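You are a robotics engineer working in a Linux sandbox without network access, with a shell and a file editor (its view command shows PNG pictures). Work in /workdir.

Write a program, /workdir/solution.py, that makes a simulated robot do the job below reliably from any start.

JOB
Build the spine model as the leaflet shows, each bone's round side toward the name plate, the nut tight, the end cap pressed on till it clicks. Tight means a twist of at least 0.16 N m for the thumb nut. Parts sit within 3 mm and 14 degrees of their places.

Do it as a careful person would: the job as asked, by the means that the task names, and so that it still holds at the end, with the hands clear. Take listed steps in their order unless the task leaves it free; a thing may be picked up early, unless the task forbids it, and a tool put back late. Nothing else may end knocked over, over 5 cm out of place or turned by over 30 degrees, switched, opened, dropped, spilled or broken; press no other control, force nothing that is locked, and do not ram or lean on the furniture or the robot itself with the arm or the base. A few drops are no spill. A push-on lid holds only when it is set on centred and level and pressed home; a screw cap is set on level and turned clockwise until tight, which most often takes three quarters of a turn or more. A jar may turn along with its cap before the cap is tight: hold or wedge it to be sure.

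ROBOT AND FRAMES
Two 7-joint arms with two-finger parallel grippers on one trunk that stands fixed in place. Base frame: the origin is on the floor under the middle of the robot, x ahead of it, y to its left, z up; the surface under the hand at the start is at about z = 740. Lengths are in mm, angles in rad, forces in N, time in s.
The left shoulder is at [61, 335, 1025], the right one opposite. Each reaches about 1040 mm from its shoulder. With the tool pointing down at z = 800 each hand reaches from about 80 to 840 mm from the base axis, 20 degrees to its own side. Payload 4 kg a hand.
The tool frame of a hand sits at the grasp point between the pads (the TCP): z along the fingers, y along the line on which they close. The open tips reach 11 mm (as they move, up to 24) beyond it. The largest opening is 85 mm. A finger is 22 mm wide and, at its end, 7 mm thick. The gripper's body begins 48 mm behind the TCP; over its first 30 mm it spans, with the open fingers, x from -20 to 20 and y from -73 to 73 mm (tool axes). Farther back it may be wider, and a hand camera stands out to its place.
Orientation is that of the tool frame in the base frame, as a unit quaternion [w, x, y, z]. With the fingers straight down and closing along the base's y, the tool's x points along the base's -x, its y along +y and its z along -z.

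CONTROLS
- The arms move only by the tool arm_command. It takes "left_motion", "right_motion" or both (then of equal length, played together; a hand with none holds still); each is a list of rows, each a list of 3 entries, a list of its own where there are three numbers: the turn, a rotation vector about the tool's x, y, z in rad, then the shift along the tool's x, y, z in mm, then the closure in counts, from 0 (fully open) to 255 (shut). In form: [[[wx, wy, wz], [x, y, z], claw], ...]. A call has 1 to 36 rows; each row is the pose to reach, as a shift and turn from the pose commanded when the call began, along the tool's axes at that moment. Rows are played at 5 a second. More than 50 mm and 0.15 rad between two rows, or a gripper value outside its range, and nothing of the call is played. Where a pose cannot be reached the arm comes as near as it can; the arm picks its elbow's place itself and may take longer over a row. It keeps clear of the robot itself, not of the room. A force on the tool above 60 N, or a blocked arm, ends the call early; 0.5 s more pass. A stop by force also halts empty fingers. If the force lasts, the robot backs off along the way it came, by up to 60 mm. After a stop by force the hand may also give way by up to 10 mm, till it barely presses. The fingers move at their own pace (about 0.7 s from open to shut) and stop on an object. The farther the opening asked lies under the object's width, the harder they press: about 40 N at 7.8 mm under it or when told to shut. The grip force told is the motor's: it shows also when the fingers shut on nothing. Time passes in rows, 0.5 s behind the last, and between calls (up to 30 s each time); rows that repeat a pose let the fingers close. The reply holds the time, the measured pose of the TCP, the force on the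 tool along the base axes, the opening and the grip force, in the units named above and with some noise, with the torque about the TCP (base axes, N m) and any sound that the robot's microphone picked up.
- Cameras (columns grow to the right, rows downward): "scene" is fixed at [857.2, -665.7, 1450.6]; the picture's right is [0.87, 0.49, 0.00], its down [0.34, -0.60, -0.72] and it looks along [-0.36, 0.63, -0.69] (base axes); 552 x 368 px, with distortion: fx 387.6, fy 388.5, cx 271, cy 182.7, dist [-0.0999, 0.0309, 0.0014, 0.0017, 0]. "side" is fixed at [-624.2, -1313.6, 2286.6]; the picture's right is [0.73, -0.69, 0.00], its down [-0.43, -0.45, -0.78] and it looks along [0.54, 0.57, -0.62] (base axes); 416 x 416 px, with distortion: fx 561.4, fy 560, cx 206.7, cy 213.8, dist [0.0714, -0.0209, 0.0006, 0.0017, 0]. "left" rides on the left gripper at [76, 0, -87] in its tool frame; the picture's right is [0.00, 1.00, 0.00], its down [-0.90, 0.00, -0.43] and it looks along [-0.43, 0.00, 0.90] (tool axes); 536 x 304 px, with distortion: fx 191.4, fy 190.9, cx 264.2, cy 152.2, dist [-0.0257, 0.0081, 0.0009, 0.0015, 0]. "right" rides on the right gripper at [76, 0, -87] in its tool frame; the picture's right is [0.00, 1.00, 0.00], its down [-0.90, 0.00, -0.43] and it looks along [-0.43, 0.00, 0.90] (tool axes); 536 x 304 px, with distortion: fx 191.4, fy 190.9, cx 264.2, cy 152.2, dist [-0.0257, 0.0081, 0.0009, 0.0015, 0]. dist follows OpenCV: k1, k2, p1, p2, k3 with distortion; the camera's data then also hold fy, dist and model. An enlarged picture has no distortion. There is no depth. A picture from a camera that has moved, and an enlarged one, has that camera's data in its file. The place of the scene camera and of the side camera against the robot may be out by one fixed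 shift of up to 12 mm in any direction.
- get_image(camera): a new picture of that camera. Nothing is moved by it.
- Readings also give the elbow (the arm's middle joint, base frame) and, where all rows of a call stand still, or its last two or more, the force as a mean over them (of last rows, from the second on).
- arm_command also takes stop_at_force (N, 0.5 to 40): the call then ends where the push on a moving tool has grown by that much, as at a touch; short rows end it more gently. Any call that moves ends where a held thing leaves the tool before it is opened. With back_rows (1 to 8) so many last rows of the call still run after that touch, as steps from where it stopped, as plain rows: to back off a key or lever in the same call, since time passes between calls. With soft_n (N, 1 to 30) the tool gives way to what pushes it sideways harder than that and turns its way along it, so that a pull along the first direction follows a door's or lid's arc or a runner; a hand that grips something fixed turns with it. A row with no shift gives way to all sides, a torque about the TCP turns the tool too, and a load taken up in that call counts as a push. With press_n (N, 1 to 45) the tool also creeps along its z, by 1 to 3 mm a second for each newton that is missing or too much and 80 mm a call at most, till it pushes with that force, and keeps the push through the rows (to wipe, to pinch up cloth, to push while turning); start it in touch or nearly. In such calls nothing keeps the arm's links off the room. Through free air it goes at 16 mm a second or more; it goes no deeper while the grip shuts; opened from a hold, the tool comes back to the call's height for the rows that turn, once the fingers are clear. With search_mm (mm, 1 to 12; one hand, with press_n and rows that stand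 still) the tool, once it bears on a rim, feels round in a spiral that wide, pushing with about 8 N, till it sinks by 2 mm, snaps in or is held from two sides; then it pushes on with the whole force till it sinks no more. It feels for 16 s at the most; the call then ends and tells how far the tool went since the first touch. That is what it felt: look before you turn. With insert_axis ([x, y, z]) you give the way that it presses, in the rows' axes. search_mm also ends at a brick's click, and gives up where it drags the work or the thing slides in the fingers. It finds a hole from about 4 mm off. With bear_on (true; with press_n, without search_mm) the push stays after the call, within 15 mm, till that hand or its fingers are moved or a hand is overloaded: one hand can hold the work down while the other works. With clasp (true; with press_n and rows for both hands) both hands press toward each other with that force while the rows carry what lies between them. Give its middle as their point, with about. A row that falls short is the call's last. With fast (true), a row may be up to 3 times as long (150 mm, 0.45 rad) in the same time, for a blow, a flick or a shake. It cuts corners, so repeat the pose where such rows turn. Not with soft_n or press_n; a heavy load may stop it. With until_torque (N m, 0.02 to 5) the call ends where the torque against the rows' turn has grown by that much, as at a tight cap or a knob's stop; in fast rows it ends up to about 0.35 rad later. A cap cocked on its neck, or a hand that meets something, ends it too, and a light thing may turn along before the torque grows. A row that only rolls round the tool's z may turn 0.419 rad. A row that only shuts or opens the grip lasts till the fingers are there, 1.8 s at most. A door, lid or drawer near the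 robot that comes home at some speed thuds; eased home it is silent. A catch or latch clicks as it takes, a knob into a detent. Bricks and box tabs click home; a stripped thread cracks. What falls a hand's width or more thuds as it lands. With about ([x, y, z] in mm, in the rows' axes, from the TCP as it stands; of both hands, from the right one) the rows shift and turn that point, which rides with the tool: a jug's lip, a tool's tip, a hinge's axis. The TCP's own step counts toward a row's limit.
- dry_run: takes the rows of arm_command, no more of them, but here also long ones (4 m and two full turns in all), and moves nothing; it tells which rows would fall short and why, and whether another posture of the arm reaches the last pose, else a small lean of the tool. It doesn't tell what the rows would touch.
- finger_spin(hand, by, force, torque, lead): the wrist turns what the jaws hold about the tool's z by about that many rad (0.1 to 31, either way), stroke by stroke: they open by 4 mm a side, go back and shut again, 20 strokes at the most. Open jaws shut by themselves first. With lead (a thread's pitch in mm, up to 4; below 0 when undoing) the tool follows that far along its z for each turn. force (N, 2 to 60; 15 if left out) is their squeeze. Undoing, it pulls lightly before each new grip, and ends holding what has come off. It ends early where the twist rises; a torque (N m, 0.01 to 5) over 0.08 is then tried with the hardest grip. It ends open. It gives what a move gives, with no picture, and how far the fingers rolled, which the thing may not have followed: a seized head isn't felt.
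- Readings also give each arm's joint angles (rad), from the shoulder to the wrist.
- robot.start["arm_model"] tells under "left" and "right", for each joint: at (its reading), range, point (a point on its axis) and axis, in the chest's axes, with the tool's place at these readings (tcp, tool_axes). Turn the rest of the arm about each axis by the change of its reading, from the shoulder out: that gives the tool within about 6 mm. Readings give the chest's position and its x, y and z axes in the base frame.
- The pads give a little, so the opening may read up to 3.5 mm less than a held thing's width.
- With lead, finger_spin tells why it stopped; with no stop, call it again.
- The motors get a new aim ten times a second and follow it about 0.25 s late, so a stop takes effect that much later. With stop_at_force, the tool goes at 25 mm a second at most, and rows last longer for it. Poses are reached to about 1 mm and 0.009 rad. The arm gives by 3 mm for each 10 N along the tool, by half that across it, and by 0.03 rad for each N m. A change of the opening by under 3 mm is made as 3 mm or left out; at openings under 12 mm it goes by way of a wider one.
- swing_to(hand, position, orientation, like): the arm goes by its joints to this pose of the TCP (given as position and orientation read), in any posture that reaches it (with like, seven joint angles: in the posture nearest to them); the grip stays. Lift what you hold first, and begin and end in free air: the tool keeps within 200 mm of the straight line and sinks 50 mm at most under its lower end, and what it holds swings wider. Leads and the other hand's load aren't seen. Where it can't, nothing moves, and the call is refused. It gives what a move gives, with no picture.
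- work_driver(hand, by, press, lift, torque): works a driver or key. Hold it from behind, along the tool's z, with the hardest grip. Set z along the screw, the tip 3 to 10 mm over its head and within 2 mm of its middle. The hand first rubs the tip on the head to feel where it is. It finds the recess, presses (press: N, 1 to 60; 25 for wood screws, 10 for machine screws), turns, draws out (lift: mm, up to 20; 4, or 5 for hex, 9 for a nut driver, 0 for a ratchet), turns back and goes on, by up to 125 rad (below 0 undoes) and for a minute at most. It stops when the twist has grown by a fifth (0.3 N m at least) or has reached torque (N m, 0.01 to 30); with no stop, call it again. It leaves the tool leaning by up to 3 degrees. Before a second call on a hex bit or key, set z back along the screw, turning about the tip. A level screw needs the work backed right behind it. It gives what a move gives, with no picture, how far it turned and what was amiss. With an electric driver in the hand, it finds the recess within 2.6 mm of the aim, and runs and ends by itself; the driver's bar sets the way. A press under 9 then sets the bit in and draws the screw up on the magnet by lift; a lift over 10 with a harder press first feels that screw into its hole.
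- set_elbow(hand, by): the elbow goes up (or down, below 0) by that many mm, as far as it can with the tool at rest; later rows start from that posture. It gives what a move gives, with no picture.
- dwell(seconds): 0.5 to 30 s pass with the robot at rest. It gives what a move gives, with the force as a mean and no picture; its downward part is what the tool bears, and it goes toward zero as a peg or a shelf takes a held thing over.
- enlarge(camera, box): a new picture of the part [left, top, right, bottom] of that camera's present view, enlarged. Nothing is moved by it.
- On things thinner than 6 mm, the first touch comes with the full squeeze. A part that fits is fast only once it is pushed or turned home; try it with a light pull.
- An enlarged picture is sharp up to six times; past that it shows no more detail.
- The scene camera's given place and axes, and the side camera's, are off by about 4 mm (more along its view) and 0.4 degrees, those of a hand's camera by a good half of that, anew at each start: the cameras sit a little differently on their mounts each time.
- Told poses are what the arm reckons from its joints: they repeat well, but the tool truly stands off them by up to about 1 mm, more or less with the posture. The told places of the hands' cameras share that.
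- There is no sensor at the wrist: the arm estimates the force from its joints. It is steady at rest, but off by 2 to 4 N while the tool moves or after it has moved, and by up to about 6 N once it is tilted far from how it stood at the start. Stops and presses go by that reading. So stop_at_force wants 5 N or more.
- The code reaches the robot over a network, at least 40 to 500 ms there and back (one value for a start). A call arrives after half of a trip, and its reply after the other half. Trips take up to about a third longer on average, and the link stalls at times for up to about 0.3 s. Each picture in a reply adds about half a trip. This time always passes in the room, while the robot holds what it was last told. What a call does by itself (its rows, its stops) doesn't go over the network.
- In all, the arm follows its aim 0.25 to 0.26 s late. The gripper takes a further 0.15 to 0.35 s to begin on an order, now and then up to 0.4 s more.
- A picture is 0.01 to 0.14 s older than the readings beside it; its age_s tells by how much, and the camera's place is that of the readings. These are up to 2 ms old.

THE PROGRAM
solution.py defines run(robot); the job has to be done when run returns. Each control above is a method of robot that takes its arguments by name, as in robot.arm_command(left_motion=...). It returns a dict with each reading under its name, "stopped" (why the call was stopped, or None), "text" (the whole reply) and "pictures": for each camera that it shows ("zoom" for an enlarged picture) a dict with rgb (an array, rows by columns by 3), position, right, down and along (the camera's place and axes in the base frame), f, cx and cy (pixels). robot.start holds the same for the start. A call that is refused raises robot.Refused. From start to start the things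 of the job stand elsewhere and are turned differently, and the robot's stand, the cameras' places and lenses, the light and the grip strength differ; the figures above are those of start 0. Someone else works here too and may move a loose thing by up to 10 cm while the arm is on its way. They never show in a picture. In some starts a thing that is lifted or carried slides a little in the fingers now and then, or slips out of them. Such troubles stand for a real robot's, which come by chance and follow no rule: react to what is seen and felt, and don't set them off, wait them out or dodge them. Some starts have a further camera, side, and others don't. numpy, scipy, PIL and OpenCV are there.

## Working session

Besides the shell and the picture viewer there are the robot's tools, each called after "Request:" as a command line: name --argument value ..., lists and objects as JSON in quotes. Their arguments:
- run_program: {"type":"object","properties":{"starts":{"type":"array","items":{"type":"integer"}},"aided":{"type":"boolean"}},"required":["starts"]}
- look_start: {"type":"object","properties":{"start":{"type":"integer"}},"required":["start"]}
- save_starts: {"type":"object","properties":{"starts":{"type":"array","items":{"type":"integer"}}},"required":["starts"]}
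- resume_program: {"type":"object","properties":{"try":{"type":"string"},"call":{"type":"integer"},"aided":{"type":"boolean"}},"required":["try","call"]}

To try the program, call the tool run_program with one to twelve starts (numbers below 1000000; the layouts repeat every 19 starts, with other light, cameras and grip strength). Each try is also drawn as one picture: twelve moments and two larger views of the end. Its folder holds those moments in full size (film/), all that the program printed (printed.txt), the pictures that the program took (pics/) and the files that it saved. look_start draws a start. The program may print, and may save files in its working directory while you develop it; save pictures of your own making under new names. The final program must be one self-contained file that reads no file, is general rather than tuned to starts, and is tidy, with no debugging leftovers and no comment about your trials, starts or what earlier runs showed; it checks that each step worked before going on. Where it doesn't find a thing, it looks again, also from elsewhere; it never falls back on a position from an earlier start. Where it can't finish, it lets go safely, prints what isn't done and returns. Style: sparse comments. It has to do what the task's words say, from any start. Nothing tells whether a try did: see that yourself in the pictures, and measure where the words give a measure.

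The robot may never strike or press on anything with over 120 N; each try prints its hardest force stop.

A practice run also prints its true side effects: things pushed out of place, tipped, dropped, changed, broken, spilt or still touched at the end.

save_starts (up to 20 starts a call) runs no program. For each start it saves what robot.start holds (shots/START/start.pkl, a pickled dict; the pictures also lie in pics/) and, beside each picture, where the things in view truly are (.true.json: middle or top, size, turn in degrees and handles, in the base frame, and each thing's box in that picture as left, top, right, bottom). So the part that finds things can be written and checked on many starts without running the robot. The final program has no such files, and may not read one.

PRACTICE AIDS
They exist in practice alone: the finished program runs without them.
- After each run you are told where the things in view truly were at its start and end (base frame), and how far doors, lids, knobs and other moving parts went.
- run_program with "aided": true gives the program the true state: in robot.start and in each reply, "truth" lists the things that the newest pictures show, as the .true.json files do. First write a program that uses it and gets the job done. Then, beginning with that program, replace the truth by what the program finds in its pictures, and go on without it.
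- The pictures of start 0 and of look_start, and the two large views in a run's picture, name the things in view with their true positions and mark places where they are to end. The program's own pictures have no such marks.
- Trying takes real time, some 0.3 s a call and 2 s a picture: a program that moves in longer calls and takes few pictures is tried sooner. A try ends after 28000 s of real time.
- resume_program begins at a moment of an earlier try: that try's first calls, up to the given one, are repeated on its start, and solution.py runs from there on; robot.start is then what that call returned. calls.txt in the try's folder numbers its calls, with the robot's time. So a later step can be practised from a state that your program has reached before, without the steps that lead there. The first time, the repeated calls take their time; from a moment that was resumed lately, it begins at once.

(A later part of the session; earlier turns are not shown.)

```bash
cd /workdir && cat src/c_shapes.py src/d_arm.py
```

```text
# ---------------------------------------------------------------- shapes
# A part's frame sits on its top face in the middle of the hole, x away from the round side.
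# An edge is a point, its tangent, how far the body bulges beside it, and the two faces that meet there.

ROD_LENGTH, THREAD_LENGTH, BASE_HEIGHT, BOARD_HEIGHT, RIM_HEIGHT = 273.0, 36.0, 14.0, 9.0, 11.0
# The middle between the pads, the line on which they close, the width, how far the tips go past that middle,
# whether the hand may slant much, how much worse than the best hold this is, and the side that has to be up.
Hold = namedtuple("Hold", "middle across width depth slants cost side", defaults=[True, 0.0, None])
ON_EDGE = ((-90, 0), (90, 0), (180, 0))
IVORY, SHADOW = (5.4, 0.05, 0.2), (4.0, 0.2, 0.35)


def oval(a, b, power=2.3, corners=16):
    t = np.arange(corners) * 2 * np.pi / corners
    d = np.c_[np.cos(t), np.sin(t)]
    return np.sign(d) * np.abs(d) ** (2 / power) * [a, b]


def circle(radius):
    return oval(radius, radius, 2, 24 if radius > 4 else 12)


def oblong(a, b, x=0.0, y=0.0):
    return np.array([[a, b], [-a, b], [-a, -b], [a, -b]]) + [x, y]


def rim(corners, z, each=1, face=1, hole=False, rounding=0.0):
    """The edges round a level face that looks up (1) or down (-1), or round a hole in it."""
    edges = []
    for a, b in zip(corners, np.roll(corners, -1, 0)):
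        along = np.r_[unit(b - a), 0]
        out = np.cross(along, UP)
        edges += [[[*(a + k * (b - a)), z] - rounding * out, along, rounding * out, face * UP, face * UP if hole else out]
                  for k in np.linspace(0, 1, each + 2)[1:-1]]
    return np.array(edges)


def peg(a, b, radii, count, round_end=True, face=0):
    """The outline of a round peg from a to b, or of the upper (1) or lower (-1) side of a blade."""
    a, b = np.array(a, float), np.array(b, float)
    along = unit(b - a)
    side = unit(np.cross(along, [0.01, 0.003, 1]))
    edges = [(a + k * (b - a), along, s * side * np.interp(k, [0, 1], radii))
             for k in np.linspace(0, 1, count) for s in (1, -1)]
    if round_end:
        edges += [(b, side * np.cos(w) - along * np.sin(w), radii[1] * (along * np.cos(w) + side * np.sin(w)))
                  for w in (-0.8, 0, 0.8)]
    return np.array([[*e, -face * e[2], -face * e[2]] for e in edges])


def flank(a, b, radius, count):
    """A rounded edge from a up to b, as it shows from before or behind."""
    along = unit(np.subtract(b, a))
    return np.array([[p, along, radius * np.cross(along, [1, 0, 0]), [1, 0, -0.6], [-1, 0, -0.6]]
                     for p in np.linspace(a, b, count + 2)[1:-1]])


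def pit(centre, radius):
    """The edge of a small hollow in the round side."""
    return np.array([[centre + [0, y, z], [0, -z / radius, y / radius], [0, 0, 0], [-1, 0.5, -0.6], [-1, -0.1, -0.3]]
                     for y, z in oval(radius, radius, 2, 5)])


def drum(radius, top, bottom):
    return np.vstack([rim(circle(radius), top), rim(circle(radius), bottom, face=-1),
                      peg([0, 0, top - 1.5], [0, 0, bottom + 1.5], (radius, radius), 4, False)])


def mirrored(edges):
    return np.vstack([edges, edges * [1, -1, 1]])


def paint(colour, tolerance, *spots):
    """Spots with their log brightness, red-green and green-blue."""
    return [[*spot, *colour, *tolerance] for spot in spots]


def ring_of(radius, z, count=4):
    return [(*p, z) for p in oval(radius, radius, 2, count)]


class Shape:
    """What a thing looks like, the room it takes and where it can be gripped.

    blocks: x, y, half length along x and y, rounding, top.
    turns: in how many ways it fits on the rod. leans: at which angles it may be found lying.
    stations: the lean and the roll with which it may be laid down on its way to standing upright.
    core: the half axes of a ball-like body that hides the edges behind it.
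    """

    def __init__(self, name, edges, spots=(), height=0.0, blocks=((0,) * 6,), holds=(), turns=1, leans=(0,),
                 stations=(), core=None):
        self.name, self.height, self.blocks, self.holds, self.core = name, height, blocks, holds, core
        self.turns, self.leans = turns, np.radians(leans)
        self.stations = [rot([0, lean, 0]) @ yawed(roll) for lean, roll in np.radians([(0, 0), *stations])]
        self.points, self.tangents, self.bulges, *self.faces = np.vstack(edges).astype(np.float32).transpose(1, 0, 2)
        self.spots, self.colours, self.tolerances = np.array(spots, np.float32).reshape(-1, 3, 3).transpose(1, 0, 2)
        self.balls = np.array([[x + k * a, y + k * b, (top - height) / 2, np.hypot(r, (top + height) / 2)]
                               for x, y, a, b, r, top in blocks for k in ((-1, 0, 1) if a + b else (0,))])
        x, y, a, b, r, _ = np.transpose(blocks)
        front, back = (x - a - r).min(), (x + a + r).max()
        self.middle = np.array([(front + back) / 2, 0, -height / 2])
        self.radius = max((back - front) / 2, (b + r).max())
        self.small = self.radius < 20

    def hidden(self, rays):
        core = np.float32(self.core)
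        points = (self.points + np.float32([0, 0, self.height / 2])) / core
        past = (points * unit(rays / core)).sum(-1)
        return (past > 0.4) & (norm(points) ** 2 - past ** 2 < 1)

    def underside(self, pose):
        level = np.sqrt(np.maximum(0, 1 - (self.tangents @ pose[2, :3]) ** 2))
        return apply(pose, self.points) - np.outer(level * norm(self.bulges), UP)

    def lowest(self, pose):
        if self.core:
            return self.underside(pose)[:, 2].min()
        return min(apply(pose, [x + k * a, y + k * b, z])[2] - r * np.sin(lean_of(pose))
                   for x, y, a, b, r, top in self.blocks[:1] for z in (top, -self.height) for k in (1, -1))

    def resting(self, R):
        """Turned like this, with its middle over the origin and its lowest point at that height."""
        return frame([*(-R @ self.middle)[:2], -self.lowest(frame(R=R))], R)

    def rests(self, lean):
        """Resting poses at this lean, turned all the way round."""
        return turns(24 if not self.small else 12 if 0 < lean < 3 else 1) @ self.resting(rot([0, lean, 0]))

    def prisms(self, pose):
        """The thing in this pose as upright obstacles."""
        tip, found = np.sin(lean_of(pose)), []
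        for x, y, a, b, r, top in self.blocks:
            ends = apply(pose, [[x + k * a, y + k * b, z] for z in (top, -self.height) for k in (1, -1)])
            run = (ends[0] - ends[1])[:2] / 2
            found.append([*ends.mean(0)[:2], np.arctan2(run[1], run[0]), norm(run), 0,
                          r + tip * (top + self.height) / 2, ends[:, 2].max() + tip * r])
        return found


def vertebra(colour, tint, a, b, span):
    """a and b: half the body's depth and width; span: how far the side processes reach."""
    knob = np.array([a + 18.5, 0.52 * b + 4.4, 0.4])
    edges = [rim(oval(a, b), -1.3, 2), rim(oblong(4.3, 4.3), 0, 4, hole=True),
             rim(oval(a, b), -23.7, 2, -1), rim(oblong(4.3, 4.3), -25, 4, -1, hole=True),
             mirrored(peg([a + 10.3, span - 20, -7.6], [a + 13.1, span - 2.7, -6.3], (4, 2.7), 6)),
             mirrored(peg(knob - [3, 1, 6], knob, (4.2, 4.2), 2)),
             *(peg([a + 28, 0, z], [a + 41.8, 0, z], (3.9, 3.9), 4, face=f) for z, f in ((-10.8, 1), (-17, -1)))]
    spots = (paint(IVORY, (0.25, 0.1, 0.12), *ring_of(10, 0)) + paint(SHADOW, (0.7, 0.3, 0.3), (0, 0, 0))
             + paint(np.add(IVORY, tint), (0.4, 0.3, 0.3), (a + 35, 0, -12), (a + 41, 0, -12),
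                     *((a + 12.5, s * (span - d), -6.5) for s in (1, -1) for d in (4, 8))))
    blocks = [(0, 0, 0, b - a + 1, a, 0), (a + 12, 0, 0, span - 4, 4.5, -3), (a + 12, 0, 0, 6, 13, -2),
              (knob[0], 0, 0, knob[1], 4.5, 5), (a + 32, 0, 10, 0, 4.5, -6)]
    holds = [Hold((0, 0, z), (0, way, 0), 2 * b - 0.6, depth, way > 0, cost + 0.8 * (way < 0))
             for z, depth, cost in ((-12, 11, 0), (-6, 5, 1.4)) for way in (1, -1)]
    return Shape(f"{colour}-tipped vertebra", edges, spots, 25.0, blocks, holds, leans=(0, -173), core=(a + 1, b + 1, 16))


def all_round(z, width, depth):
    return [Hold((0, 0, z), across, width, depth) for across in turns(24)[:, :3, 1]]


SACRUM = Shape(
    "sacrum",
    [rim(oval(18.2, 25.5), -0.7, 2), rim(oblong(4.3, 4.3), 0, 4, hole=True),
     mirrored(peg([3.7, 29, -18], [3.8, 38, -14.4], (13.8, 13.4), 4)),
     mirrored(peg([22.2, 15.2, -7.9], [28.2, 17, -2.2], (4.4, 4.4), 3)),
     mirrored(flank([0.2, 17.5, -53], [3, 42.3, -18], 8, 13)), mirrored(flank([3, 42.3, -18], [3, 43.3, -12], 8, 3)),
     mirrored(flank([3, 43.3, -12], [3, 40.1, -7], 8, 3)), rim(oval(13.3, 20.7) - [3.3, 0], -59.5, 1, -1),
     peg([20.3, 0, -20], [16, 0, -48], (10.3, 6.4), 4, False),
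     *(mirrored(pit(centre, 3.3)) for centre in np.linspace([-10.9, 21.2, -16.6], [-12.7, 16.4, -45.7], 3))],
    paint(IVORY, (0.25, 0.1, 0.12), *ring_of(11, -2), (27, 16.5, -2), (27, -16.5, -2),
          *((4, y, -10) for y in (-44, -33, 33, 44))) + paint(SHADOW, (0.6, 0.3, 0.3), (0, 0, 0), (1, 1, 0)),
    59.5, [(0, 0, 0, 8, 18.5, 0), (4, 0, 0, 37, 15.5, -4), (26, 0, 0, 16.5, 7, 3)],
    [hold for way in (-1, 1) for hold in (
        *(Hold((4, 35 * wing, -17), (way, 0, 0), 29.6, 12, way == wing) for wing in (-1, 1)),
        Hold((28, 0, -2), (0, way, 0), 42.8, 9, side=(1, 0, 0)),
        Hold((-3, 0, -29.75), (0, 0, way), 60.3, 8, side=(-1, 0, 0)))],
    leans=(0, 75, -93), stations=((-93, 0), (-90, 62), (-90, -62), (75, 0)), core=(17, 32, 31))
DISC = Shape(
    "disc", [rim(oval(17.0, 23.5), -4.3, 2, rounding=7), rim(oblong(4.3, 4.3), 0, 4, hole=True)],
    paint((5.3, -0.24, -0.12), (0.3, 0.13, 0.13), *ring_of(10, 0), (0, 17, 0), (0, -17, 0)),
    9.0, [(0, 0, 0, 7, 17.3, 0)],
    [Hold((0, 0, -4.5), across, 2 * (oval(17, 23.5) @ across[:2]).max(), 3.7, k % 3 == 0, 1.0 if k % 3 else 0.0)
     for k, across in enumerate(turns(12)[:, :3, 1])], turns=2)
VERTEBRAE = [vertebra("red", (-0.55, 1.1, -0.05), 17.6, 25.7, 43.2),
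             vertebra("yellow", (-0.3, 0.15, 1.1), 17.1, 24.6, 41.4),
             vertebra("green", (-0.55, -0.7, 0.5), 16.6, 23.5, 44.1),
             vertebra("blue", (-0.45, -0.45, -0.8), 16.1, 22.1, 39.6),
             vertebra("purple", (-0.45, 0.5, -1.05), 15.5, 20.5, 35.0)]
COLLAR = Shape(
    "steel collar", [drum(11, 0, -9), rim(circle(3.3), 0, hole=True)],
    paint((5.2, 0.05, 0.05), (0.5, 0.15, 0.2), *ring_of(7.3, 0)),
    9.0, [(0, 0, 0, 0, 11, 0)], all_round(-4.5, 22, 3.7), 12, (0, 45, 90), ON_EDGE)
NUT = Shape(
    "thumb nut", [drum(14.8, 0, -10), rim(circle(3), 0, hole=True), rim(circle(7.5), -13, face=-1, hole=True),
                  rim(circle(3), -13, face=-1, hole=True)],
    paint((4.8, 0.4, 1.4), (0.5, 0.25, 0.5), *ring_of(10.5, -2)),
    13.0, [(0, 0, 0, 0, 15, 0)], all_round(-5, 29.5, 6), 12, (0, 45, 90, 135, 180), ON_EDGE)
CAP = Shape(
    "end cap", [drum(7, -3, -16), rim(circle(4.3), 0), rim(circle(2.9), -16, face=-1, hole=True)],
    paint((4.2, 0, 0), (0.45, 0.2, 0.2), (0, 0, -2), (0, 0, -13), *ring_of(4, -8)),
    16.0, [(0, 0, 0, 0, 7, 0)], all_round(-8, 14, 5), 12, (0, 90, 180), ON_EDGE)
ORDER = [SACRUM, *(shape for bone in VERTEBRAE for shape in (DISC, bone)), DISC, COLLAR, NUT, CAP]

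STAND = Shape(
    "stand", [rim(oblong(65, 75, 8), 0, 14), rim(oblong(16, 65, -38), 0, 8, hole=True)],
    paint((4.4, 0, -0.05), (0.4, 0.15, 0.15), *((x, y, 0) for x in (-10, 25, 62) for y in (-62, -25, 25, 62)))
    + paint((5.2, 0.2, 0.7), (0.4, 0.25, 0.4), *((-46, y, 0) for y in (-58, -46, 46, 58))),
    BASE_HEIGHT, [(8, 0, 65, 75, 0, 0)])
BOARD = Shape("board", [mirrored(rim(oblong(150, 5.2, 0, 365), RIM_HEIGHT, 12, hole=True)),
                        *(peg([x, -350, 0], [x, 350, 0], (0, 0), 25, False) for x in (-150, 150))])
LEAFLET = Shape(
    "leaflet", [peg([0, -212, 2], [0, 212, 2], (0, 0), 30, False),
                mirrored(peg([4, 212, 3], [44, 212, 72], (0, 0), 10, False))],
    paint((5.45, 0, 0), (0.2, 0.12, 0.15), *((x, y, 1.7 * x) for x in (14, 22) for y in (-50, -5, 60, 110, 195))))
PADS = Shape("finger pads", [mirrored(np.vstack([
    *(peg([11, y, -24], [11, y, 6], (0, 0), 8, False) for y in (44.1, 49.2)),
    peg([-11, 42.55, -24], [-11, 42.55, 6], (0, 0), 6, False), peg([-6, 42.55, 11.5], [6, 42.55, 11.5], (0, 0), 6, False),
    peg([11, 45, 8.2], [11, 48.5, 8.2], (0, 0), 4, False), peg([11, 45, -26], [11, 48.5, -26], (0, 0), 4, False)]))])


def rod_shape(bare):
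    """The upper end of the rod, of which that length is bare; its frame is on the tip."""
    thread = min(bare, THREAD_LENGTH)
    edges = [rim(circle(2.2), 0), peg([0, 0, -2], [0, 0, 2 - thread], (2.9, 2.9), int(thread / 2), False)]
    if bare > THREAD_LENGTH + 15:
        edges += [peg([*p, -THREAD_LENGTH - 4], [*p, -min(bare, 80)], (0, 0), 3, False) for p in oblong(4, 4)]
    return Shape("rod", edges)


# ---------------------------------------------------------------- arms

OPEN = 85.0
CAMERA_AT = np.array([76.0, 0.0, -87.0])
CAMERA_AXES = np.array([[0, 1, 0], [-0.9026, 0, -0.4305], [-0.4305, 0, 0.9026]])
HAND_BODY = np.array([[0, -20, -70, 23], [0, 20, -70, 23], [-43, 0, -95, 19], [-43, 0, -113, 19],
                      [82, 0, -100, 20], [55, 0, -115, 12], [0, 0, -125, 42], [58, -28, -155, 26],
                      [58, 28, -155, 26], [0, 0, -170, 45], [0, 0, -215, 46], [0, 0, -260, 50]], float)


def tip_reach(width):
    """How far the finger tips stand beyond the TCP at this opening."""
    return np.sqrt(57.15 ** 2 - (width / 2 - 5) ** 2) - 32.4


def claw_for(width):
    return int(np.interp(width, [0, 11, 25.1, 45.2, 65.4, OPEN], [255, 220, 180, 120, 60, 0]))


def hand_spheres(width):
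    tip, w = tip_reach(width), width / 2
    finger = [[x, w + 3.5, tip - 3.5, 3.6] for x in (-7.5, 0, 7.5)]
    finger += [[x, w + 6, tip - z, 6.2] for x in (-5, 5) for z in (13, 26)] + [[0, w + 4, tip - 19, 8]]
    links = [[x, y, z, 12] for x in (-8, 8) for y, z in ((w + 14, tip - 46), (w / 2 + 37, tip / 2 - 60), (62, -66))]
    mirror = [1, -1, 1, 1]
    return np.vstack([finger, np.multiply(finger, mirror), links, np.multiply(links, mirror), HAND_BODY])


class Link:
    """The robot with its newest readings."""

    def __init__(self, robot):
        self.robot, self.now, self.heard = robot, robot.start, ""

    def call(self, name, **args):
        try:
            self.now = getattr(self.robot, name)(**args)
        except self.robot.Refused as why:
            raise Refusal(f"{name} was refused: {why}") from None
        self.heard += str(self.now.get("heard", ""))
        return self.now


class Arm:
    def __init__(self, link, name):
        self.link, self.name, self.side = link, name, 1 if name == "left" else -1
        model, chest = link.now["arm_model"][name], np.array(link.now["chest position"])
        self.zero, (self.low, self.high) = np.array(model["at"]), np.array(model["range"]).T
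        self.points, self.axes = np.array(model["point"]) + chest, unit(np.array(model["axis"]))
        self.tool = frame(model["tcp"] + chest, rot(rotvec(np.array(model["tool_axes"]).T)))
        self.cross = [np.cross(np.eye(3), a) for a in self.axes]
        self.aim, self.claw, self.resting = self.pose, 0, self.joints
        self.lens = link.now["pictures"][name]
        self.mount_error = np.zeros(3)
        self.load = np.zeros((0, 4))

    def read(self, what):
        return np.array(self.link.now[f"{self.name}_{what}"], float)

    @property
    def pose(self):
        return frame(self.read("position"), Rotation.from_quat(np.roll(self.read("orientation"), -1)).as_matrix())

    @property
    def joints(self):
        return self.read("joint angles")

    @property
    def width(self):
        return float(self.read("grip_width"))

    @property
    def hand(self):
        return np.vstack([hand_spheres(self.width), self.load])

    def chain(self, q):
        """Tool place, tool axes, joint points and joint axes for a batch of postures."""
        turn = np.atleast_2d(q) - self.zero
        n = len(turn)
        R, t = np.tile(np.eye(3), (n, 1, 1)), np.zeros((n, 3))
        points, axes = np.empty((n, 7, 3)), np.empty((n, 7, 3))
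        for j, K in enumerate(self.cross):
            points[:, j], axes[:, j] = R @ self.points[j] + t, R @ self.axes[j]
            a = turn[:, j, None, None]
            R = R @ (np.eye(3) + np.sin(a) * K + (1 - np.cos(a)) * (K @ K))
            t = points[:, j] - R @ self.points[j]
        return R @ self.tool[:3, 3] + t, R @ self.tool[:3, :3], points, axes

    def solve(self, T, q, rounds):
        """Postures near q that reach the poses T, and whether they do."""
        for _ in range(rounds):
            p, R, points, axes = self.chain(q)
            miss = np.hstack([(T[..., :3, 3] - p) / 300, rotvec(T[..., :3, :3] @ R.transpose(0, 2, 1))])
            J = np.concatenate([np.cross(axes, p[:, None] - points) / 300, axes], 2)
            step = (J @ np.linalg.solve(J.transpose(0, 2, 1) @ J + 1e-3 * np.eye(6), miss[..., None]))[..., 0]
            q = q + step / np.maximum(1, np.abs(step).max(1) / 0.5)[:, None]
        return q, norm(miss) < 0.004

    def postures(self, T):
        """For each pose, postures with several elbow places and both wrist flips."""
        wrist = T[:, :3, 3] - 310 * T[:, :3, 2] - self.points[1]
        toward = -self.side * np.arctan2(wrist[:, 1], wrist[:, 0])
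        seeds = [np.stack(np.broadcast_arrays(toward + 0.8 * swivel, 0.6, swivel, 1.5, 0, 1.0, 0), 1)
                 for swivel in (-1.3, -0.7, -0.2, 0.4)] + [np.tile(self.joints, (len(T), 1))]
        index = np.tile(np.arange(len(T)), len(seeds))
        q, _ = self.solve(T[index], np.vstack(seeds), 18)
        flipped = (q + [0, 0, 0, 0, np.pi, 0, np.pi]) * [1, 1, 1, 1, 1, -1, 1]
        index = np.tile(index, 2)
        q, reached = self.solve(T[index], wrap(np.vstack([q, flipped])), 3)
        keep = reached & (self.slack(q) > 0)
        return index[keep], q[keep]

    def slack(self, q):
        """How far postures stay from the joints' ends and from a stretched elbow."""
        return np.minimum(q - self.low - [0, 0, 0, 0.2, 0, 0, 0], self.high - q).min(-1) - 0.08

    def spheres(self, q, hand):
        p, R, points, _ = self.chain(q)
        shoulder, elbow, wrist = points[:, 1:2], points[:, 3:4], points[:, 5:6]
        upper = shoulder + np.array([0.4, 0.7, 1.0])[:, None] * (elbow - shoulder)
        fore = elbow + np.linspace(0.125, 1, 8)[:, None] * (wrist - elbow)
        centres = np.concatenate([hand[:, :3] @ R.transpose(0, 2, 1) + p[:, None], upper, fore], 1)
        return centres, np.concatenate([hand[:, 3], [55, 55, 65, 60], np.full(6, 50), [58]])

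    def move(self, T, step=45.0, rest=0, **options):
        """Goes straight to the pose T. Tells why it was stopped, if it was."""
        change = inv(self.aim) @ T
        shift, turn = change[:3, 3], rotvec(change[:3, :3])
        n = int(np.clip(np.ceil(max(norm(shift) / step, norm(turn) / 0.12)), 1, 36 - rest))
        rows = [[(turn * i / n).tolist(), (shift * i / n).tolist(), self.claw] for i in range(1, n + 1)]
        stopped = self.link.call("arm_command", **{f"{self.name}_motion": rows + rows[-1:] * rest}, **options)["stopped"]
        self.aim = self.pose if stopped else T
        return stopped

    def is_at(self, T):
        distance, angle = apart(self.pose, T)
        return distance < 2.0 and angle < 0.025

    def go(self, T, step=45.0):
        """A straight move that has to arrive."""
        for attempt in range(4):
            if attempt > 1:
                self.aim = self.pose
            stopped = self.move(T, step, rest=min(attempt, 1))
            if stopped:
                raise Trouble(f"the {self.name} hand was stopped ({stopped})")
            if self.is_at(T):
                return
        raise Trouble(f"the {self.name} hand cannot get there")

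    def feel(self, T, force, slow):
        """Goes toward T until it touches something, the last mm slowly. Tells whether it did."""
        way = T[:3, 3] - self.aim[:3, 3]
        if norm(way) > slow + 3 and self.move(shifted(T, -slow * unit(way)), 8, stop_at_force=force):
            return True
        return bool(self.move(T, 1.5, stop_at_force=force))

    def press(self, force, shift=(0, 0, 0)):
        """Pushes straight down, and shifts meanwhile."""
        shares = np.r_[np.zeros(10), np.linspace(0, 1, int(norm(shift) / 4))]
        rows = [[[0, 0, 0], (share * self.aim[:3, :3].T @ shift).tolist(), self.claw] for share in shares]
        self.link.call("arm_command", **{f"{self.name}_motion": rows}, press_n=force,
                       insert_axis=(-self.pose[2, :3]).tolist())

    def spin(self, centre, by, torque):
        """Screws down what stands under centre, beginning with the wrist well within its range."""
        for tool in self.chain(np.linspace(self.joints, [*self.joints[:6], 0.8], 3)[1:])[1]:
            self.go(frame(centre, plumb(tool)))
        stopped = self.link.call("finger_spin", hand=self.name, by=by, lead=1.0, torque=torque)["stopped"]
        self.aim, self.claw = self.pose, claw_for(self.width)
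        return stopped

    def holds(self, width):
        return -4.5 < self.width - width < 3 and self.read("gripper_force") > 5

    def swing(self, q, T=None, halvings=3):
        """Goes to the posture q; with a load, the robot may take that only in shorter legs."""
        if T is None:
            p, R, _, _ = self.chain(q)
            T = frame(p[0], R[0])
        quaternion = np.roll(Rotation.from_matrix(T[:3, :3]).as_quat(), 1)
        try:
            reply = self.link.call("swing_to", hand=self.name, position=T[:3, 3].tolist(),
                                   orientation=quaternion.tolist(), like=q.tolist())
        except Refusal:
            if not halvings:
                raise
            self.swing((self.joints + q) / 2, None, halvings - 1)
            return self.swing(q, T, halvings - 1)
        arrived = not reply["stopped"] and apart(self.pose, T)[0] < 3
        self.aim = T if arrived else self.pose
        if not arrived:
            raise Trouble(f"the {self.name} arm did not arrive ({reply['stopped']})")

    def set_width(self, width):
        if claw_for(width) != self.claw:
            self.claw = claw_for(width)
            self.move(self.aim, rest=2)

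    def look(self, point, span):
        """An enlarged picture that shows about span mm around the point."""
        x, y, z = CAMERA_AXES @ (apply(inv(self.pose), point) - CAMERA_AT)
        size, f = np.array(self.lens["rgb"].shape[1::-1]), self.lens["f"]
        half = size / np.clip(size[1] * z / (f * span), 1.2, 6) / 2
        middle = np.clip([self.lens["cx"] + f * x / z, self.lens["cy"] + f * y / z], half, size - half)
        box = np.r_[middle - half, middle + half].tolist()
        picture = self.link.robot.enlarge(camera=self.name, box=box)["pictures"]["zoom"]
        tool_axes = np.array([picture[k] for k in ("right", "down", "along")]).T @ CAMERA_AXES
        return Shot(picture, self.pose[:3, 3] + tool_axes @ (CAMERA_AT + self.mount_error), z)

    def looks(self, poses, point, span):
        shots = []
        for pose in poses:
            self.go(pose)
            shots.append(self.look(point, span))
        return shots

    def calibrate(self):
        """Finds how far the camera sits off its told place, from how it sees its own open fingers."""
        if not self.mount_error.any():
            pads = fit([self.look(apply(self.pose, [0, 0, -8]), 85)], PADS, self.pose, [2.5] * 3 + [0.003] * 3)
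            if pads.score > 0.5:
                self.mount_error = -apply(inv(self.pose), pads.pose[:3, 3])
```

```bash
cd /workdir && cat src/e_plan.py src/f_scene.py
```

```text
# ---------------------------------------------------------------- planning

LEAST_ROOM, TRAVEL_ROOM = 0.5, 15.0


def free_room(centres, radii, prisms):
    """The gap of every sphere; the arm's links and the hand's body are given extra room."""
    radii = radii + np.where(radii > 44, 12.0, np.where(radii > 15, 3.0, 0.0))
    return np.concatenate([gaps(centres[i:i + 200], radii, prisms) for i in range(0, len(centres), 200)])


def hand_room(poses, hand, prisms):
    return free_room(hand[:, :3] @ poses[:, :3, :3].transpose(0, 2, 1) + poses[:, None, :3, 3], hand[:, 3], prisms)


class Planner:
    """Finds postures and ways that keep clear of the room, the parts and the other arm."""

    def __init__(self, arms):
        self.arms = arms
        self.whim = 0.0  # chance added to the costs, so that a step that failed is done in another way

    def other(self, arm):
        return self.arms[1 - self.arms.index(arm)]

    def clearance(self, arm, q, prisms, hand):
        centres, radii = arm.spheres(q, hand)
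        others, other_radii = self.other(arm).spheres(self.other(arm).resting, hand_spheres(OPEN))
        big, wide = radii > 15, other_radii > 11
        between_arms = norm(centres[:, big, None] - others[0, wide]) - radii[big, None] - other_radii[wide]
        tool = centres[:, :len(hand)]
        column = np.clip(tool, [*arm.points[0, :2], 0], arm.points[0] + 140 * UP)
        own = norm(tool - column) - hand[:, 3] - 75
        return np.minimum.reduce([free_room(centres, radii, prisms).min(1), between_arms.min((1, 2)) - 45, own.min(1)])

    def reach(self, arm, ways, prisms, hands, start=None):
        """For ways of equally many poses, with the hand as given for each: their costs and first postures."""
        ways = np.asarray(ways)
        costs, starts = np.full(len(ways), np.inf), np.zeros((len(ways), 7))
        index, tightness = np.arange(len(ways)), np.zeros(len(ways))
        for k, hand in reversed(list(enumerate(hands))):
            room = hand_room(ways[index, k], hand, prisms)
            tightness[index] = np.maximum(tightness[index], (1 - room / np.where(hand[:, 3] > 10, 10, 3)).max(1))
            index = index[room.min(1) > LEAST_ROOM]
            if not len(index):
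                return costs, starts
        which, first = arm.postures(ways[index, 0])
        index, q, slack = index[which], first, arm.slack(first)
        for k, hand in enumerate(hands):
            if len(q):
                q, reached = arm.solve(ways[index, k], q, 5)
                clear = reached & (self.clearance(arm, q, prisms, hand[hand[:, 3] > 15]) > LEAST_ROOM)
                slack = np.where(clear, np.minimum(slack, arm.slack(q)), -1)
                index, first, q, slack = (v[slack > 0] for v in (index, first, q, slack))
        if len(q):
            travel = np.abs(first - (arm.joints if start is None else start))
            elbow = arm.chain(first)[2][:, 3, 2]
            cost = (0.5 * travel.max(1) + 0.1 * travel.sum(1) + 4 * np.maximum(0, 0.25 - slack)
                    + np.maximum(0, 1250 - elbow) / 200 + 1.5 * tightness[index]
                    + RANDOM.uniform(0, self.whim, len(q)))
            for i in np.argsort(-cost):
                costs[index[i]], starts[index[i]] = cost[i], first[i]
        return costs, starts

    def route(self, arm, goal, prisms, level):
        """Postures to pass on the way to the goal, if need be with the load kept level.

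        The way may be narrow only near its two ends.
        """
        ends, hand = np.array([arm.joints, goal]), arm.hand
        places, (first, last), _, _ = arm.chain(ends)
        up = first[2]
        if level and last[2] @ up < 0.97:
            return None
        end_rooms = self.clearance(arm, ends, prisms, hand) - 1.5

        def passable(a, b):
            q = np.linspace(a, b, int(norm(b - a) / 0.025) + 3)
            p, R, _, _ = arm.chain(q)
            if level and (R[:, 2] @ up).min() < 0.95:
                return False
            needed = np.minimum(TRAVEL_ROOM, (end_rooms + 0.12 * norm(p[:, None] - places)).min(1))
            return all((self.clearance(arm, q[k], prisms, hand) >= needed[k]).all()
                       for k in (slice(len(q) // 8, None, len(q) // 4 + 1), slice(None)))

        if passable(*ends):
            return [goal]
        trees = [[[ends[0]]], [[goal]]]
        for attempt in range(600):
            side = attempt % 2
            path = trees[side][RANDOM.integers(len(trees[side])) if attempt > 8 else 0]
            if attempt % 4 < 2:
                p, R, _, _ = arm.chain(path[-1])
                lift = RANDOM.uniform([-120, -120, 0], [60, 120, 1180 - min(p[0, 2], 1100)]) * RANDOM.uniform(0.2, 1)
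                via = arm.solve(frame(p[0] + lift, R[0]), path[-1][None], 8)[0][0]
            else:
                via = path[-1] + RANDOM.uniform() * (ends[1 - side] - path[-1])
                via += RANDOM.normal(size=7) * RANDOM.uniform(0.1, 0.3 + attempt / 600)
                if level:
                    p, R, _, _ = arm.chain(via)
                    via = arm.solve(frame(p[0], levelled(R[0], up)), via[None], 6)[0][0]
            if arm.slack(via) < 0 or not passable(path[-1], via):
                continue
            trees[side].append(path + [via])
            for rest in sorted(trees[1 - side], key=lambda r: 0.3 * len(r) + norm(r[-1] - via))[:3]:
                if passable(via, rest[-1]):
                    whole = path + [via] + rest[::-1]
                    return self.shortened(whole[::-1] if side else whole, passable)
        return None

    @staticmethod
    def shortened(path, passable):
        kept, at = [], 0
        while at < len(path) - 1:
            at = next((k for k in range(len(path) - 1, at + 1, -1) if passable(path[at], path[k])), at + 1)
            kept.append(path[at])
        return kept

    def travel(self, arm, goal, T, prisms):
        """Swings to the pose T in the posture goal, in legs short enough to be foreseen."""
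        route = (len(arm.load) and self.route(arm, goal, prisms, True)) or self.route(arm, goal, prisms, False)
        if not route:
            raise Trouble(f"there is no clear way for the {arm.name} arm")
        legs, last = [], arm.joints
        for via in route:
            legs += list(np.linspace(last, via, int(np.abs(via - last).max()) + 2)[1:])
            last = via
        for q in legs[:-1]:
            arm.swing(q)
        arm.swing(goal, T)


# ---------------------------------------------------------------- the workplace

SURE = 0.35


class Thing:
    def __init__(self, shape, pose):
        self.shape, self.pose, self.failures = shape, pose, 0

    @property
    def middle(self):
        return apply(self.pose, self.shape.middle)

    @property
    def stations(self):
        """The ways in which it may be laid down, the most useful first."""
        return self.shape.stations[:None if lean_of(self.pose) > 0.9 else 1]


class Scene:
    """Where the stand, the board and the parts are."""

    def __init__(self):
        self.stand = self.board = self.leaflet = None
        self.loose, self.stack, self.mirages = [], [], []

    @property
    def tip(self):
        return shifted(self.stand, ROD_LENGTH * UP)

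    @property
    def stack_height(self):
        return sum(shape.height for shape in self.stack)

    def seat(self, shape):
        """Where the part comes to rest when it is put on the rod next."""
        height = {NUT: ROD_LENGTH - 5.5, CAP: ROD_LENGTH + 8.3}.get(shape, self.stack_height + shape.height)
        return shifted(self.stand, height * UP)

    def drop(self, shape):
        """How far the part goes down from where it meets the rod's tip."""
        return self.tip[2, 3] + shape.height - self.seat(shape)[2, 3]

    def floors(self):
        rims = [prism(self.board @ frame([0, y, 0]), (150, 5.5), self.board[2, 3] + RIM_HEIGHT)
                for y in (-365, 365)]
        return [prism(frame(), (3000, 3000), TABLE_Z), prism(self.board, (150, 370), self.board[2, 3]), *rims,
                prism(self.stand @ frame([8, 0, 0]), (65, 75), self.stand[2, 3])]

    def level(self, points, radius=0.0):
        """The highest ground within the radius of each point; within is all round if it is below zero."""
        points = np.atleast_2d(points) * [1, 1, 0] - 1000 * UP
        return np.max([np.where(gaps(points, radius, [floor]) < 0, floor[-1], 0) for floor in self.floors()], 0)

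    def prisms(self, without=None):
        """All obstacles: the post, the walls to the left and behind, the leaning leaflet, and the work."""
        found = [prism(frame(), (0, 0), 2500, 50)]
        if self.board is None:
            return found + [prism(frame([750, 0, 0]), (500, 900), 1050), prism(frame([1500, 0, 0]), (500, 900), 2500),
                            prism(frame([0, 1075, 0]), (2000, 500), 2500)]
        found += [prism(self.leaflet @ frame([200 + x, 0, 0]), (200, 220), TABLE_Z + z)
                  for x, z in ((-1, 24), (14, 50), (29, 85), (49, 130), (75, 190), (110, 280))]
        found += [prism(self.board @ frame([880, 0, 0]), (500, 2000), 2500),
                  prism(self.board @ frame([0, 1210, 0]), (2000, 500), 2500), prism(self.stand, (4, 4), self.tip[2, 3])]
        heights = np.cumsum([shape.height for shape in self.stack])
        things = [Thing(shape, shifted(self.stand, z * UP)) for shape, z in zip(self.stack, heights)] + self.loose
        return found + self.floors() + [p for t in things if t is not without for p in t.shape.prisms(t.pose)]

    def find_stand(self, shots, near):
        z, found = TABLE_Z + BOARD_HEIGHT + BASE_HEIGHT, []
        for shot in shots:
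            seeds = [frame(shot.eye + ray * (shot.eye[2] - z)) @ turn @ frame([-25, 0, 0])
                     for ray in shot.blobs(90, 3) for turn in turns(24)]
            if seeds:
                rough = fit([shot], STAND, seeds, [18, 18, 0, 0, 0, 0.12], 5000)
                found.append(fit([shot], STAND, rough.pose, [4, 4, 0, 0, 0, 0.04]) if rough.score > 0.1 else rough)
        best = max(found, key=lambda f: f.score, default=None)
        if best is None or best.score < SURE:
            raise Trouble("the stand is not to be seen")
        self.stand = fit(near, STAND, best.pose, [3, 3, 0, 0, 0, 0.03], 500).pose
        if self.board is None:
            board = fit(shots, BOARD, self.stand @ frame([58, 0, -BASE_HEIGHT]), [30, 30, 0, 0, 0, 0.02]).pose
            self.board = fit(near, BOARD, board, [3, 3, 0, 0, 0, 0.005], 500).pose
            self.find_leaflet(shots[:3])

    def find_leaflet(self, shots):
        found = [fit(shots, LEAFLET, self.board @ frame([190, y, -BOARD_HEIGHT]), [15, 30, 0, 0, 0, 0.06], 2500)
                 for y in range(-250, 401, 50)]
        self.leaflet = max(found, key=lambda f: f.score * ((inv(self.board) @ f.pose)[0, 3] > 158)).pose

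    def resting_on(self, shot, rays, rests, mark):
        """For each ray, these resting poses put where the point mark of the part lies on it."""
        marks = rests[:, :3] @ [*mark, 1]
        ground = self.level(shot.eye + rays * (shot.eye[2] - TABLE_Z - marks[0, 2] - 5))[:, None]
        poses = np.tile(rests, (len(rays), 1, 1, 1))
        poses[..., :2, 3] += (shot.eye + rays[:, None] * (shot.eye[2] - ground - marks[:, 2])[..., None] - marks)[..., :2]
        poses[..., 2, 3] += ground
        return poses

    def sightings(self, shot, shapes):
        """Small parts are sought by their colour, upright bones and discs by their hole."""
        holes = shot.blobs(8, 25)
        for shape in shapes:
            if shape.small:
                rests = np.vstack([shape.rests(lean) for lean in shape.leans])
                seeds = self.resting_on(shot, shot.blobs(1.6 * shape.radius, 5, shape), rests, shape.middle)
            else:
                seeds = self.resting_on(shot, holes, shape.rests(0), [0, 0, 0])
            if not len(seeds):
                continue
            scores = match([shot], shape, seeds.reshape(-1, 4, 4)).reshape(len(seeds), -1)
            for i in np.argsort(-scores.max(1))[:2 if shape.core else 8]:
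                if shape.small or scores[i].max() > 0.12:
                    found = fit([shot], shape, seeds[i, np.argsort(-scores[i])[:8]], [2, 2, 1, 0.1, 0.1, 0.1], 400)
                    yield found.score * shot.alone(shape, found.pose), Thing(shape, found.pose)

    def fallen(self, shot, bone):
        """Sightings of a bone that does not stand upright."""
        rays = shot.clutter(bone, 400)
        for lean in bone.leans[1:] if len(rays) else ():
            seeds = self.resting_on(shot, rays, bone.rests(lean), bone.middle)
            found = search([shot], bone, seeds, [6, 6, 0, 0.12, 0.12, 0.12])
            yield found.score, Thing(bone, found.pose)

    def find_parts(self, shots):
        """Replaces what is known of the loose parts by what the pictures show."""
        wanted = ORDER[len(self.stack):]
        seen = [s for shot in shots for s in self.sightings(shot, dict.fromkeys(wanted))]
        for bone in wanted[:1]:
            if bone.core and (self.mirages or max((s for s, t in seen if t.shape is bone), default=0) < 0.45):
                seen += [s for shot in shots for s in self.fallen(shot, bone)]
        fixtures = self.floors()[2:]

        def rank(sighting):
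            score, thing = sighting
            doubts = sum(m.shape is thing.shape and norm(m.middle - thing.middle) < 15 for m in self.mirages)
            doubts += gaps(thing.middle - 100 * UP, 4, fixtures) < 0
            return 0.3 * doubts - score - 0.3 * bool(thing.shape.core)

        self.loose = []
        for _, thing in sorted((s for s in seen if s[0] > 0.25), key=rank):
            taken = [prism(self.stand, (0, 0), 2000, 20), prism(self.leaflet @ frame([200, 0, 0]), (200, 212), 2000),
                     *(p for other in self.loose for p in other.shape.prisms(shifted(other.pose, 100 * UP)))]
            if thing.shape in wanted and gaps(thing.middle, 3, taken) > 0:
                wanted.remove(thing.shape)
                self.loose.append(thing)

    def measure(self, thing, shots):
        """Takes the part's pose from near pictures. Tells whether they show it."""
        shape, seeds = thing.shape, [thing.pose]
        for rests in map(shape.rests, shape.leans if len(shape.leans) > 1 else ()):
            rests[:, :3, 3] = thing.middle - rests[:, :3, :3] @ shape.middle
            seeds.append(rests)
        best = max((search(shots, shape, poses, [4, 4, 2.5, 0.15, 0.15, 0.12]) for poses in seeds),
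                   key=lambda found: found.snug + found.score + 0.06 * (lean_of(found.pose) < 0.35))
        middle = apply(best.pose, shape.middle)
        low, high = (self.level(middle, reach)[0] for reach in (-shape.radius, shape.radius))
        ground = self.level(best.pose[:3, 3], 6)[0]
        if lean_of(best.pose) < 0.35 and shape.lowest(best.pose) < ground + 8:
            flat = shifted(shape.resting(levelled(best.pose)), [*middle[:2], ground])
            firm = fit(shots, shape, flat, [1.5, 1.5, 0, 0, 0, 0.04])
            if firm.snug > best.snug - 0.06 or lean_of(best.pose) < (0.12 if low == high else 0.06):
                best = firm
        elif shape.core and lean_of(best.pose) > 0.9:
            ray, underside = middle - shots[0].eye, shape.underside(best.pose)
            hover = (underside[:, 2] - self.level(underside, -3)).min()
            best = fit(shots, shape, shifted(best.pose, -hover * ray / ray[2]), [2, 2, 0, 0.06, 0.06, 0.06])
        rivals = [match(shots, other, best.pose[None])[0] for other in VERTEBRAE if shape in VERTEBRAE]
        if best.score * max(shot.alone(shape, best.pose) for shot in shots) < SURE or best.score < max(rivals, default=0):
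            return False
        thing.pose = shifted(best.pose, max(0, low - shape.lowest(best.pose)) * UP)
        return True

    def slides(self, thing):
        """The shifts by which the part can be slid without running into anything."""
        shifts = np.vstack([length * turns(12)[:, :3, 0] for length in (40, 80)])
        higher = [p for p in self.prisms(thing) if p[-1] > thing.shape.lowest(thing.pose) + 3]
        room = gaps(thing.middle - 100 * UP + np.linspace(0, shifts, 9), thing.shape.radius, higher)
        return shifts[room.min(0) > np.minimum(room[0] - 0.5, 3)]

    def free_spots(self, thing):
        """Level places with room for the part, roomy and near ones first."""
        spots = np.array([[x, y, 0.0] for x in np.arange(330, 720, 30) for y in np.arange(-480, 481, 30)])
        spots = np.vstack([spots + self.board[1, 3] * np.array([0, 1, 0]), thing.middle])
        spots[:, 2] = self.level(spots, thing.shape.radius + 8)
        flat = spots[:, 2] == self.level(spots, -thing.shape.radius - 8)
        others = [p for p in self.prisms(thing) if p[-1] > self.board[2, 3] + 12 or p[5] > 0]
        room = gaps(spots - 100 * UP, thing.shape.radius, others)
        cost = norm((spots - thing.middle)[:, :2]) + 0.7 * np.abs(spots[:, 0] - 520) - 3 * np.minimum(room, 70)
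        chosen = []
        for i in np.argsort(cost):
            if flat[i] and room[i] > 12 and all(norm(spots[i] - spot) > 70 for spot in chosen):
                chosen.append(spots[i])
        return chosen
```

```bash
cd /workdir && cat src/g_grip.py
```

```text
# ---------------------------------------------------------------- grips
# A grip is the tool's pose in the part's frame. The rod has to pass the hand, so most grips are slanted.

Grip = namedtuple("Grip", "tool width cost")
Plan = namedtuple("Plan", "cost arm thing grip posture aside")
PITCHES = np.radians([-15, 0, 15, 30, 45, 52, 58, 64, -35, -48])
PLAY, SQUEEZE, SAFE_FALL = 10.0, 8.0, 12.0
BY_COST = attrgetter("cost")


def grips(shape, pose):
    found = []
    up, count = (UP, 7) if lean_of(pose) < 0.9 else (pose[2, :3], None)
    for hold in shape.holds:
        across = np.array(hold.across)
        askew = abs(pose[2, :3] @ across)
        if askew > 0.5 or hold.side and pose[2, :3] @ hold.side < 0.7:
            continue
        ahead = unit(np.cross(across, up))
        for pitch in PITCHES[:count if hold.slants else 3]:
            R = np.array([ahead, across, np.cross(ahead, across)]).T @ slant(0, pitch)
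            for share in (1, 0.6):
                depth, sin = share * hold.depth, abs(np.sin(pitch))
                from_edge = min(11, depth / (2 * sin + 1e-6))
                from_tip = (depth - from_edge * sin) / np.cos(pitch)
                tcp = hold.middle + R @ [np.sign(pitch) * (11 - from_edge), 0, from_tip - tip_reach(hold.width)]
                cost = abs(pitch - 0.3) + 2 * askew + 3 * (1 - share) + hold.cost
                found.append(Grip(frame(tcp, R), hold.width, cost))
    return found


def above(T):
    """The pose from which the fingers come down beside the part."""
    across = T[:3, 1]
    return shifted(T, 60 * unit(UP - across[2] * across))


def ahead_of(T):
    return unit((T[:3, 0] + T[:3, 2]) * [1, 1, 0])


def picking_way(T):
    return [above(T), T, T]


def picking_hands(width):
    return [hand_spheres(w) for w in (width + PLAY, width + PLAY, width)]


def laid(shape, station, grip):
    """The part at rest in this station, or just so much higher that the hand clears the ground.

    A round part is turned so that the fingers close level.
    """
    pose = shape.resting(station @ yawed(np.arctan2(*grip.tool[:2, 1]) * shape.small))
    room = hand_room((pose @ grip.tool)[None], np.vstack(picking_hands(grip.width)), [prism(frame(), (3000, 3000), 0)])
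    return shifted(pose, max(0, LEAST_ROOM + 0.1 - room.min()) * UP)


def threading_way(T, drop, radius):
    """Two places to look at the rod from, the way down along it to T, and the way off."""
    over, ahead = shifted(T, (drop + 12) * UP), ahead_of(T)
    views = [shifted(over, side * np.cross(UP, ahead) - (radius + 25) * ahead) for side in (50, -50)]
    return [*views, over, shifted(T, drop / 2 * UP), T, T, T @ frame([0, 0, -55])]


def threading_hands(width):
    return [hand_spheres(width)] * 5 + [hand_spheres(width + PLAY)] * 2


class Chooser:
    """Chooses the hand and the grip for a part, and where to lay it if it has to be taken anew."""

    def __init__(self, planner, scene):
        self.planner, self.scene = planner, scene

    def threading(self, arm, thing, grip, start=None):
        """The cost, the way and the first posture for putting a part that is held so on the rod."""
        shape, seat, drop = thing.shape, self.scene.seat(thing.shape), self.scene.drop(thing.shape)
        ways = [threading_way(seat @ turn @ grip.tool, drop, shape.radius) for turn in turns(shape.turns)]
        costs, postures = self.planner.reach(arm, ways, self.scene.prisms(thing), threading_hands(grip.width), start)
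        best = np.argmin(costs)
        return costs[best] + 3 * max(0, -ways[best][0][2, 0]), ways[best], postures[best]

    def viewing(self, plan):
        """Two places near the grip to look at the part from, the first posture and the opening."""
        T, prisms = plan.thing.pose @ plan.grip.tool, self.scene.prisms(plan.thing)
        across, ahead, here = T[:3, 1], ahead_of(T), np.zeros(3)
        pairs = [(28 * across, -28 * across), (50 * across, here), (-50 * across, here),
                 (-45 * ahead, here), (45 * ahead, here), (here, here)]
        ways = [[shifted(above(T), d) for d in pair] + picking_way(T) for pair in pairs]
        options = []
        for extra, width in ((0, OPEN), (0.7, plan.grip.width + PLAY)):
            hands = [hand_spheres(width)] * 2 + picking_hands(plan.grip.width)
            costs, postures = self.planner.reach(plan.arm, ways, prisms, hands)
            costs += extra + np.array([0, 0.6, 0.6, 0.9, 0.9, 4])
            options += [(cost, way[:2], posture, width) for cost, way, posture in zip(costs, ways, postures)]
        return min(options, key=lambda option: option[0])[1:]

    def pickings(self, thing, pose, offered, arms):
        """Plans for taking the part from this pose with one of these grips, the best first."""
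        plans, prisms = [], self.scene.prisms(thing)
        for width in {grip.width for grip in offered}:
            alike = [grip for grip in offered if grip.width == width]
            ways = [picking_way(pose @ grip.tool) for grip in alike]
            for arm in arms:
                costs, postures = self.planner.reach(arm, ways, prisms, picking_hands(width))
                plans += [Plan(cost + grip.cost, arm, thing, grip, posture, None)
                          for cost, grip, posture in zip(costs, alike, postures) if np.isfinite(cost)]
        return sorted(plans, key=BY_COST)

    def direct(self, thing, pose, arms):
        """The best plan that takes the part from this pose straight to the rod, if there is one."""
        seat, prisms, best = self.scene.seat(thing.shape), self.scene.prisms(thing), None

        def passes_rod(grip):
            poses = seat @ turns(min(thing.shape.turns, 4)) @ grip.tool
            return grip.tool[2, 2] < -0.4 and hand_room(poses, hand_spheres(grip.width), prisms).min(1).max() > LEAST_ROOM

        plans = self.pickings(thing, pose, list(filter(passes_rod, grips(thing.shape, pose))), arms)
        for tried, plan in enumerate(plans[:40]):
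            if best and (tried > 8 or plan.cost + 0.8 > best.cost):
                break
            cost = plan.cost + 0.5 * self.threading(plan.arm, thing, plan.grip, plan.posture)[0]
            if cost < (best.cost if best else np.inf):
                best = plan._replace(cost=cost)
        return best

    def laying(self, arm, thing, grip, poses):
        """The costs and first postures for laying the part down in these poses."""
        ways = [picking_way(pose @ grip.tool) for pose in poses]
        return self.planner.reach(arm, ways, self.scene.prisms(thing), picking_hands(grip.width))

    def laying_place(self, arm, thing, grip, wished):
        """The wished pose or, failing that, any other in which the part can be laid down, and the posture."""
        rests = [laid(thing.shape, station, grip) for station in thing.stations]
        choices = [frame(spot) @ turns(12) @ rest for rest in rests if thing.shape.lowest(rest) < SAFE_FALL
                   for spot in self.scene.free_spots(thing)[:8]]
        for poses in choices if wished is None else [[wished]] + choices:
            costs, postures = self.laying(arm, thing, grip, poses)
            if np.isfinite(costs.min()):
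                return poses[np.argmin(costs)], postures[np.argmin(costs)]
        raise Trouble(f"there is no place to lay the {thing.shape.name} down")

    def regrips(self, thing, pose, station, arms):
        """Plans that take the part from this pose and lay it down in the station, the best first."""
        shape, spots = thing.shape, self.scene.free_spots(thing)[:8]
        offered = [grip for grip in grips(shape, pose) if shape.lowest(laid(shape, station, grip)) < SAFE_FALL]
        plans = self.pickings(thing, pose, offered, arms)
        for spot in spots if plans else []:
            options = []
            for plan in plans[:6] + plans[6::len(plans) // 10 + 1]:
                rest = laid(shape, station, plan.grip)
                poses = frame(spot) @ turns(12) @ rest
                costs, postures = self.laying(plan.arm, thing, plan.grip, poses)
                costs += plan.cost + 0.4 * np.abs(postures - plan.posture).max(1) + 0.3 * shape.lowest(rest)
                options.append([plan._replace(cost=cost, aside=aside) for cost, aside in zip(costs, poses)])
            best = [min(same_turn, key=BY_COST) for same_turn in zip(*options)]
            yield from sorted((plan for plan in best if np.isfinite(plan.cost)), key=BY_COST)

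    def by_regrip(self, thing, pose, arms, stations):
        """A plan that lays the part down where and how it is easier to take, or so that it tips onto a better side."""
        both = self.planner.arms
        for k, station in enumerate(stations):
            for plan in islice(self.regrips(thing, pose, station, arms), 12 if k else None):
                tips = abs(station[2, 1]) > 0.5
                if tips or self.direct(thing, plan.aside, both) or self.by_regrip(thing, plan.aside, both, stations[:k]):
                    return plan
        return None

    def dragging(self, thing):
        """Options for the shut fingers to draw the part by its top to where there are more ways to grip it."""
        x, y, *_, top = thing.shape.prisms(thing.pose)[0]
        touches = [frame([x, y, top], slant(k * np.pi / 6, pitch)) @ frame([9, 0, -tip_reach(0)])
                   for k in range(12) for pitch in (0.3, 0.6, 0.9)]
        offered, options = grips(thing.shape, thing.pose)[::3], []
        for shift in self.scene.slides(thing):
            gain = len(self.pickings(thing, shifted(thing.pose, shift), offered, self.planner.arms))
            ways = [[shifted(T, d) for d in (45 * UP, 8 * UP, 8 * UP + shift, 45 * UP + shift)] for T in touches]
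            options += [(arm, ways, (norm(shift) + shift[0]) / 40 - 2 * np.log1p(gain)) for arm in self.planner.arms]
        return options

    def only_to_look(self, thing, arms):
        """A plan with a grip in the air, which brings a hand near enough for a good look."""
        poses = [frame(thing.middle + 40 * UP, slant(k * np.pi / 4, pitch)) for k in range(8) for pitch in (0.3, 0.7)]
        plans = self.pickings(thing, thing.pose, [Grip(inv(thing.pose) @ T, 50.0, 0) for T in poses], arms)
        return plans[0] if plans else None

    def choose(self, things, arms, roughly=False):
        ways = [lambda thing: self.direct(thing, thing.pose, arms),
                lambda thing: self.by_regrip(thing, thing.pose, arms, thing.stations),
                lambda thing: roughly and self.only_to_look(thing, arms)]
        for make in ways:
            plans = list(filter(None, map(make, things)))
            if plans:
                return min(plans, key=lambda plan: plan.cost + plan.thing.failures + lean_of(plan.thing.pose))
        raise Beyond(f"no hand can take the {things[0].shape.name} from where it lies")
```

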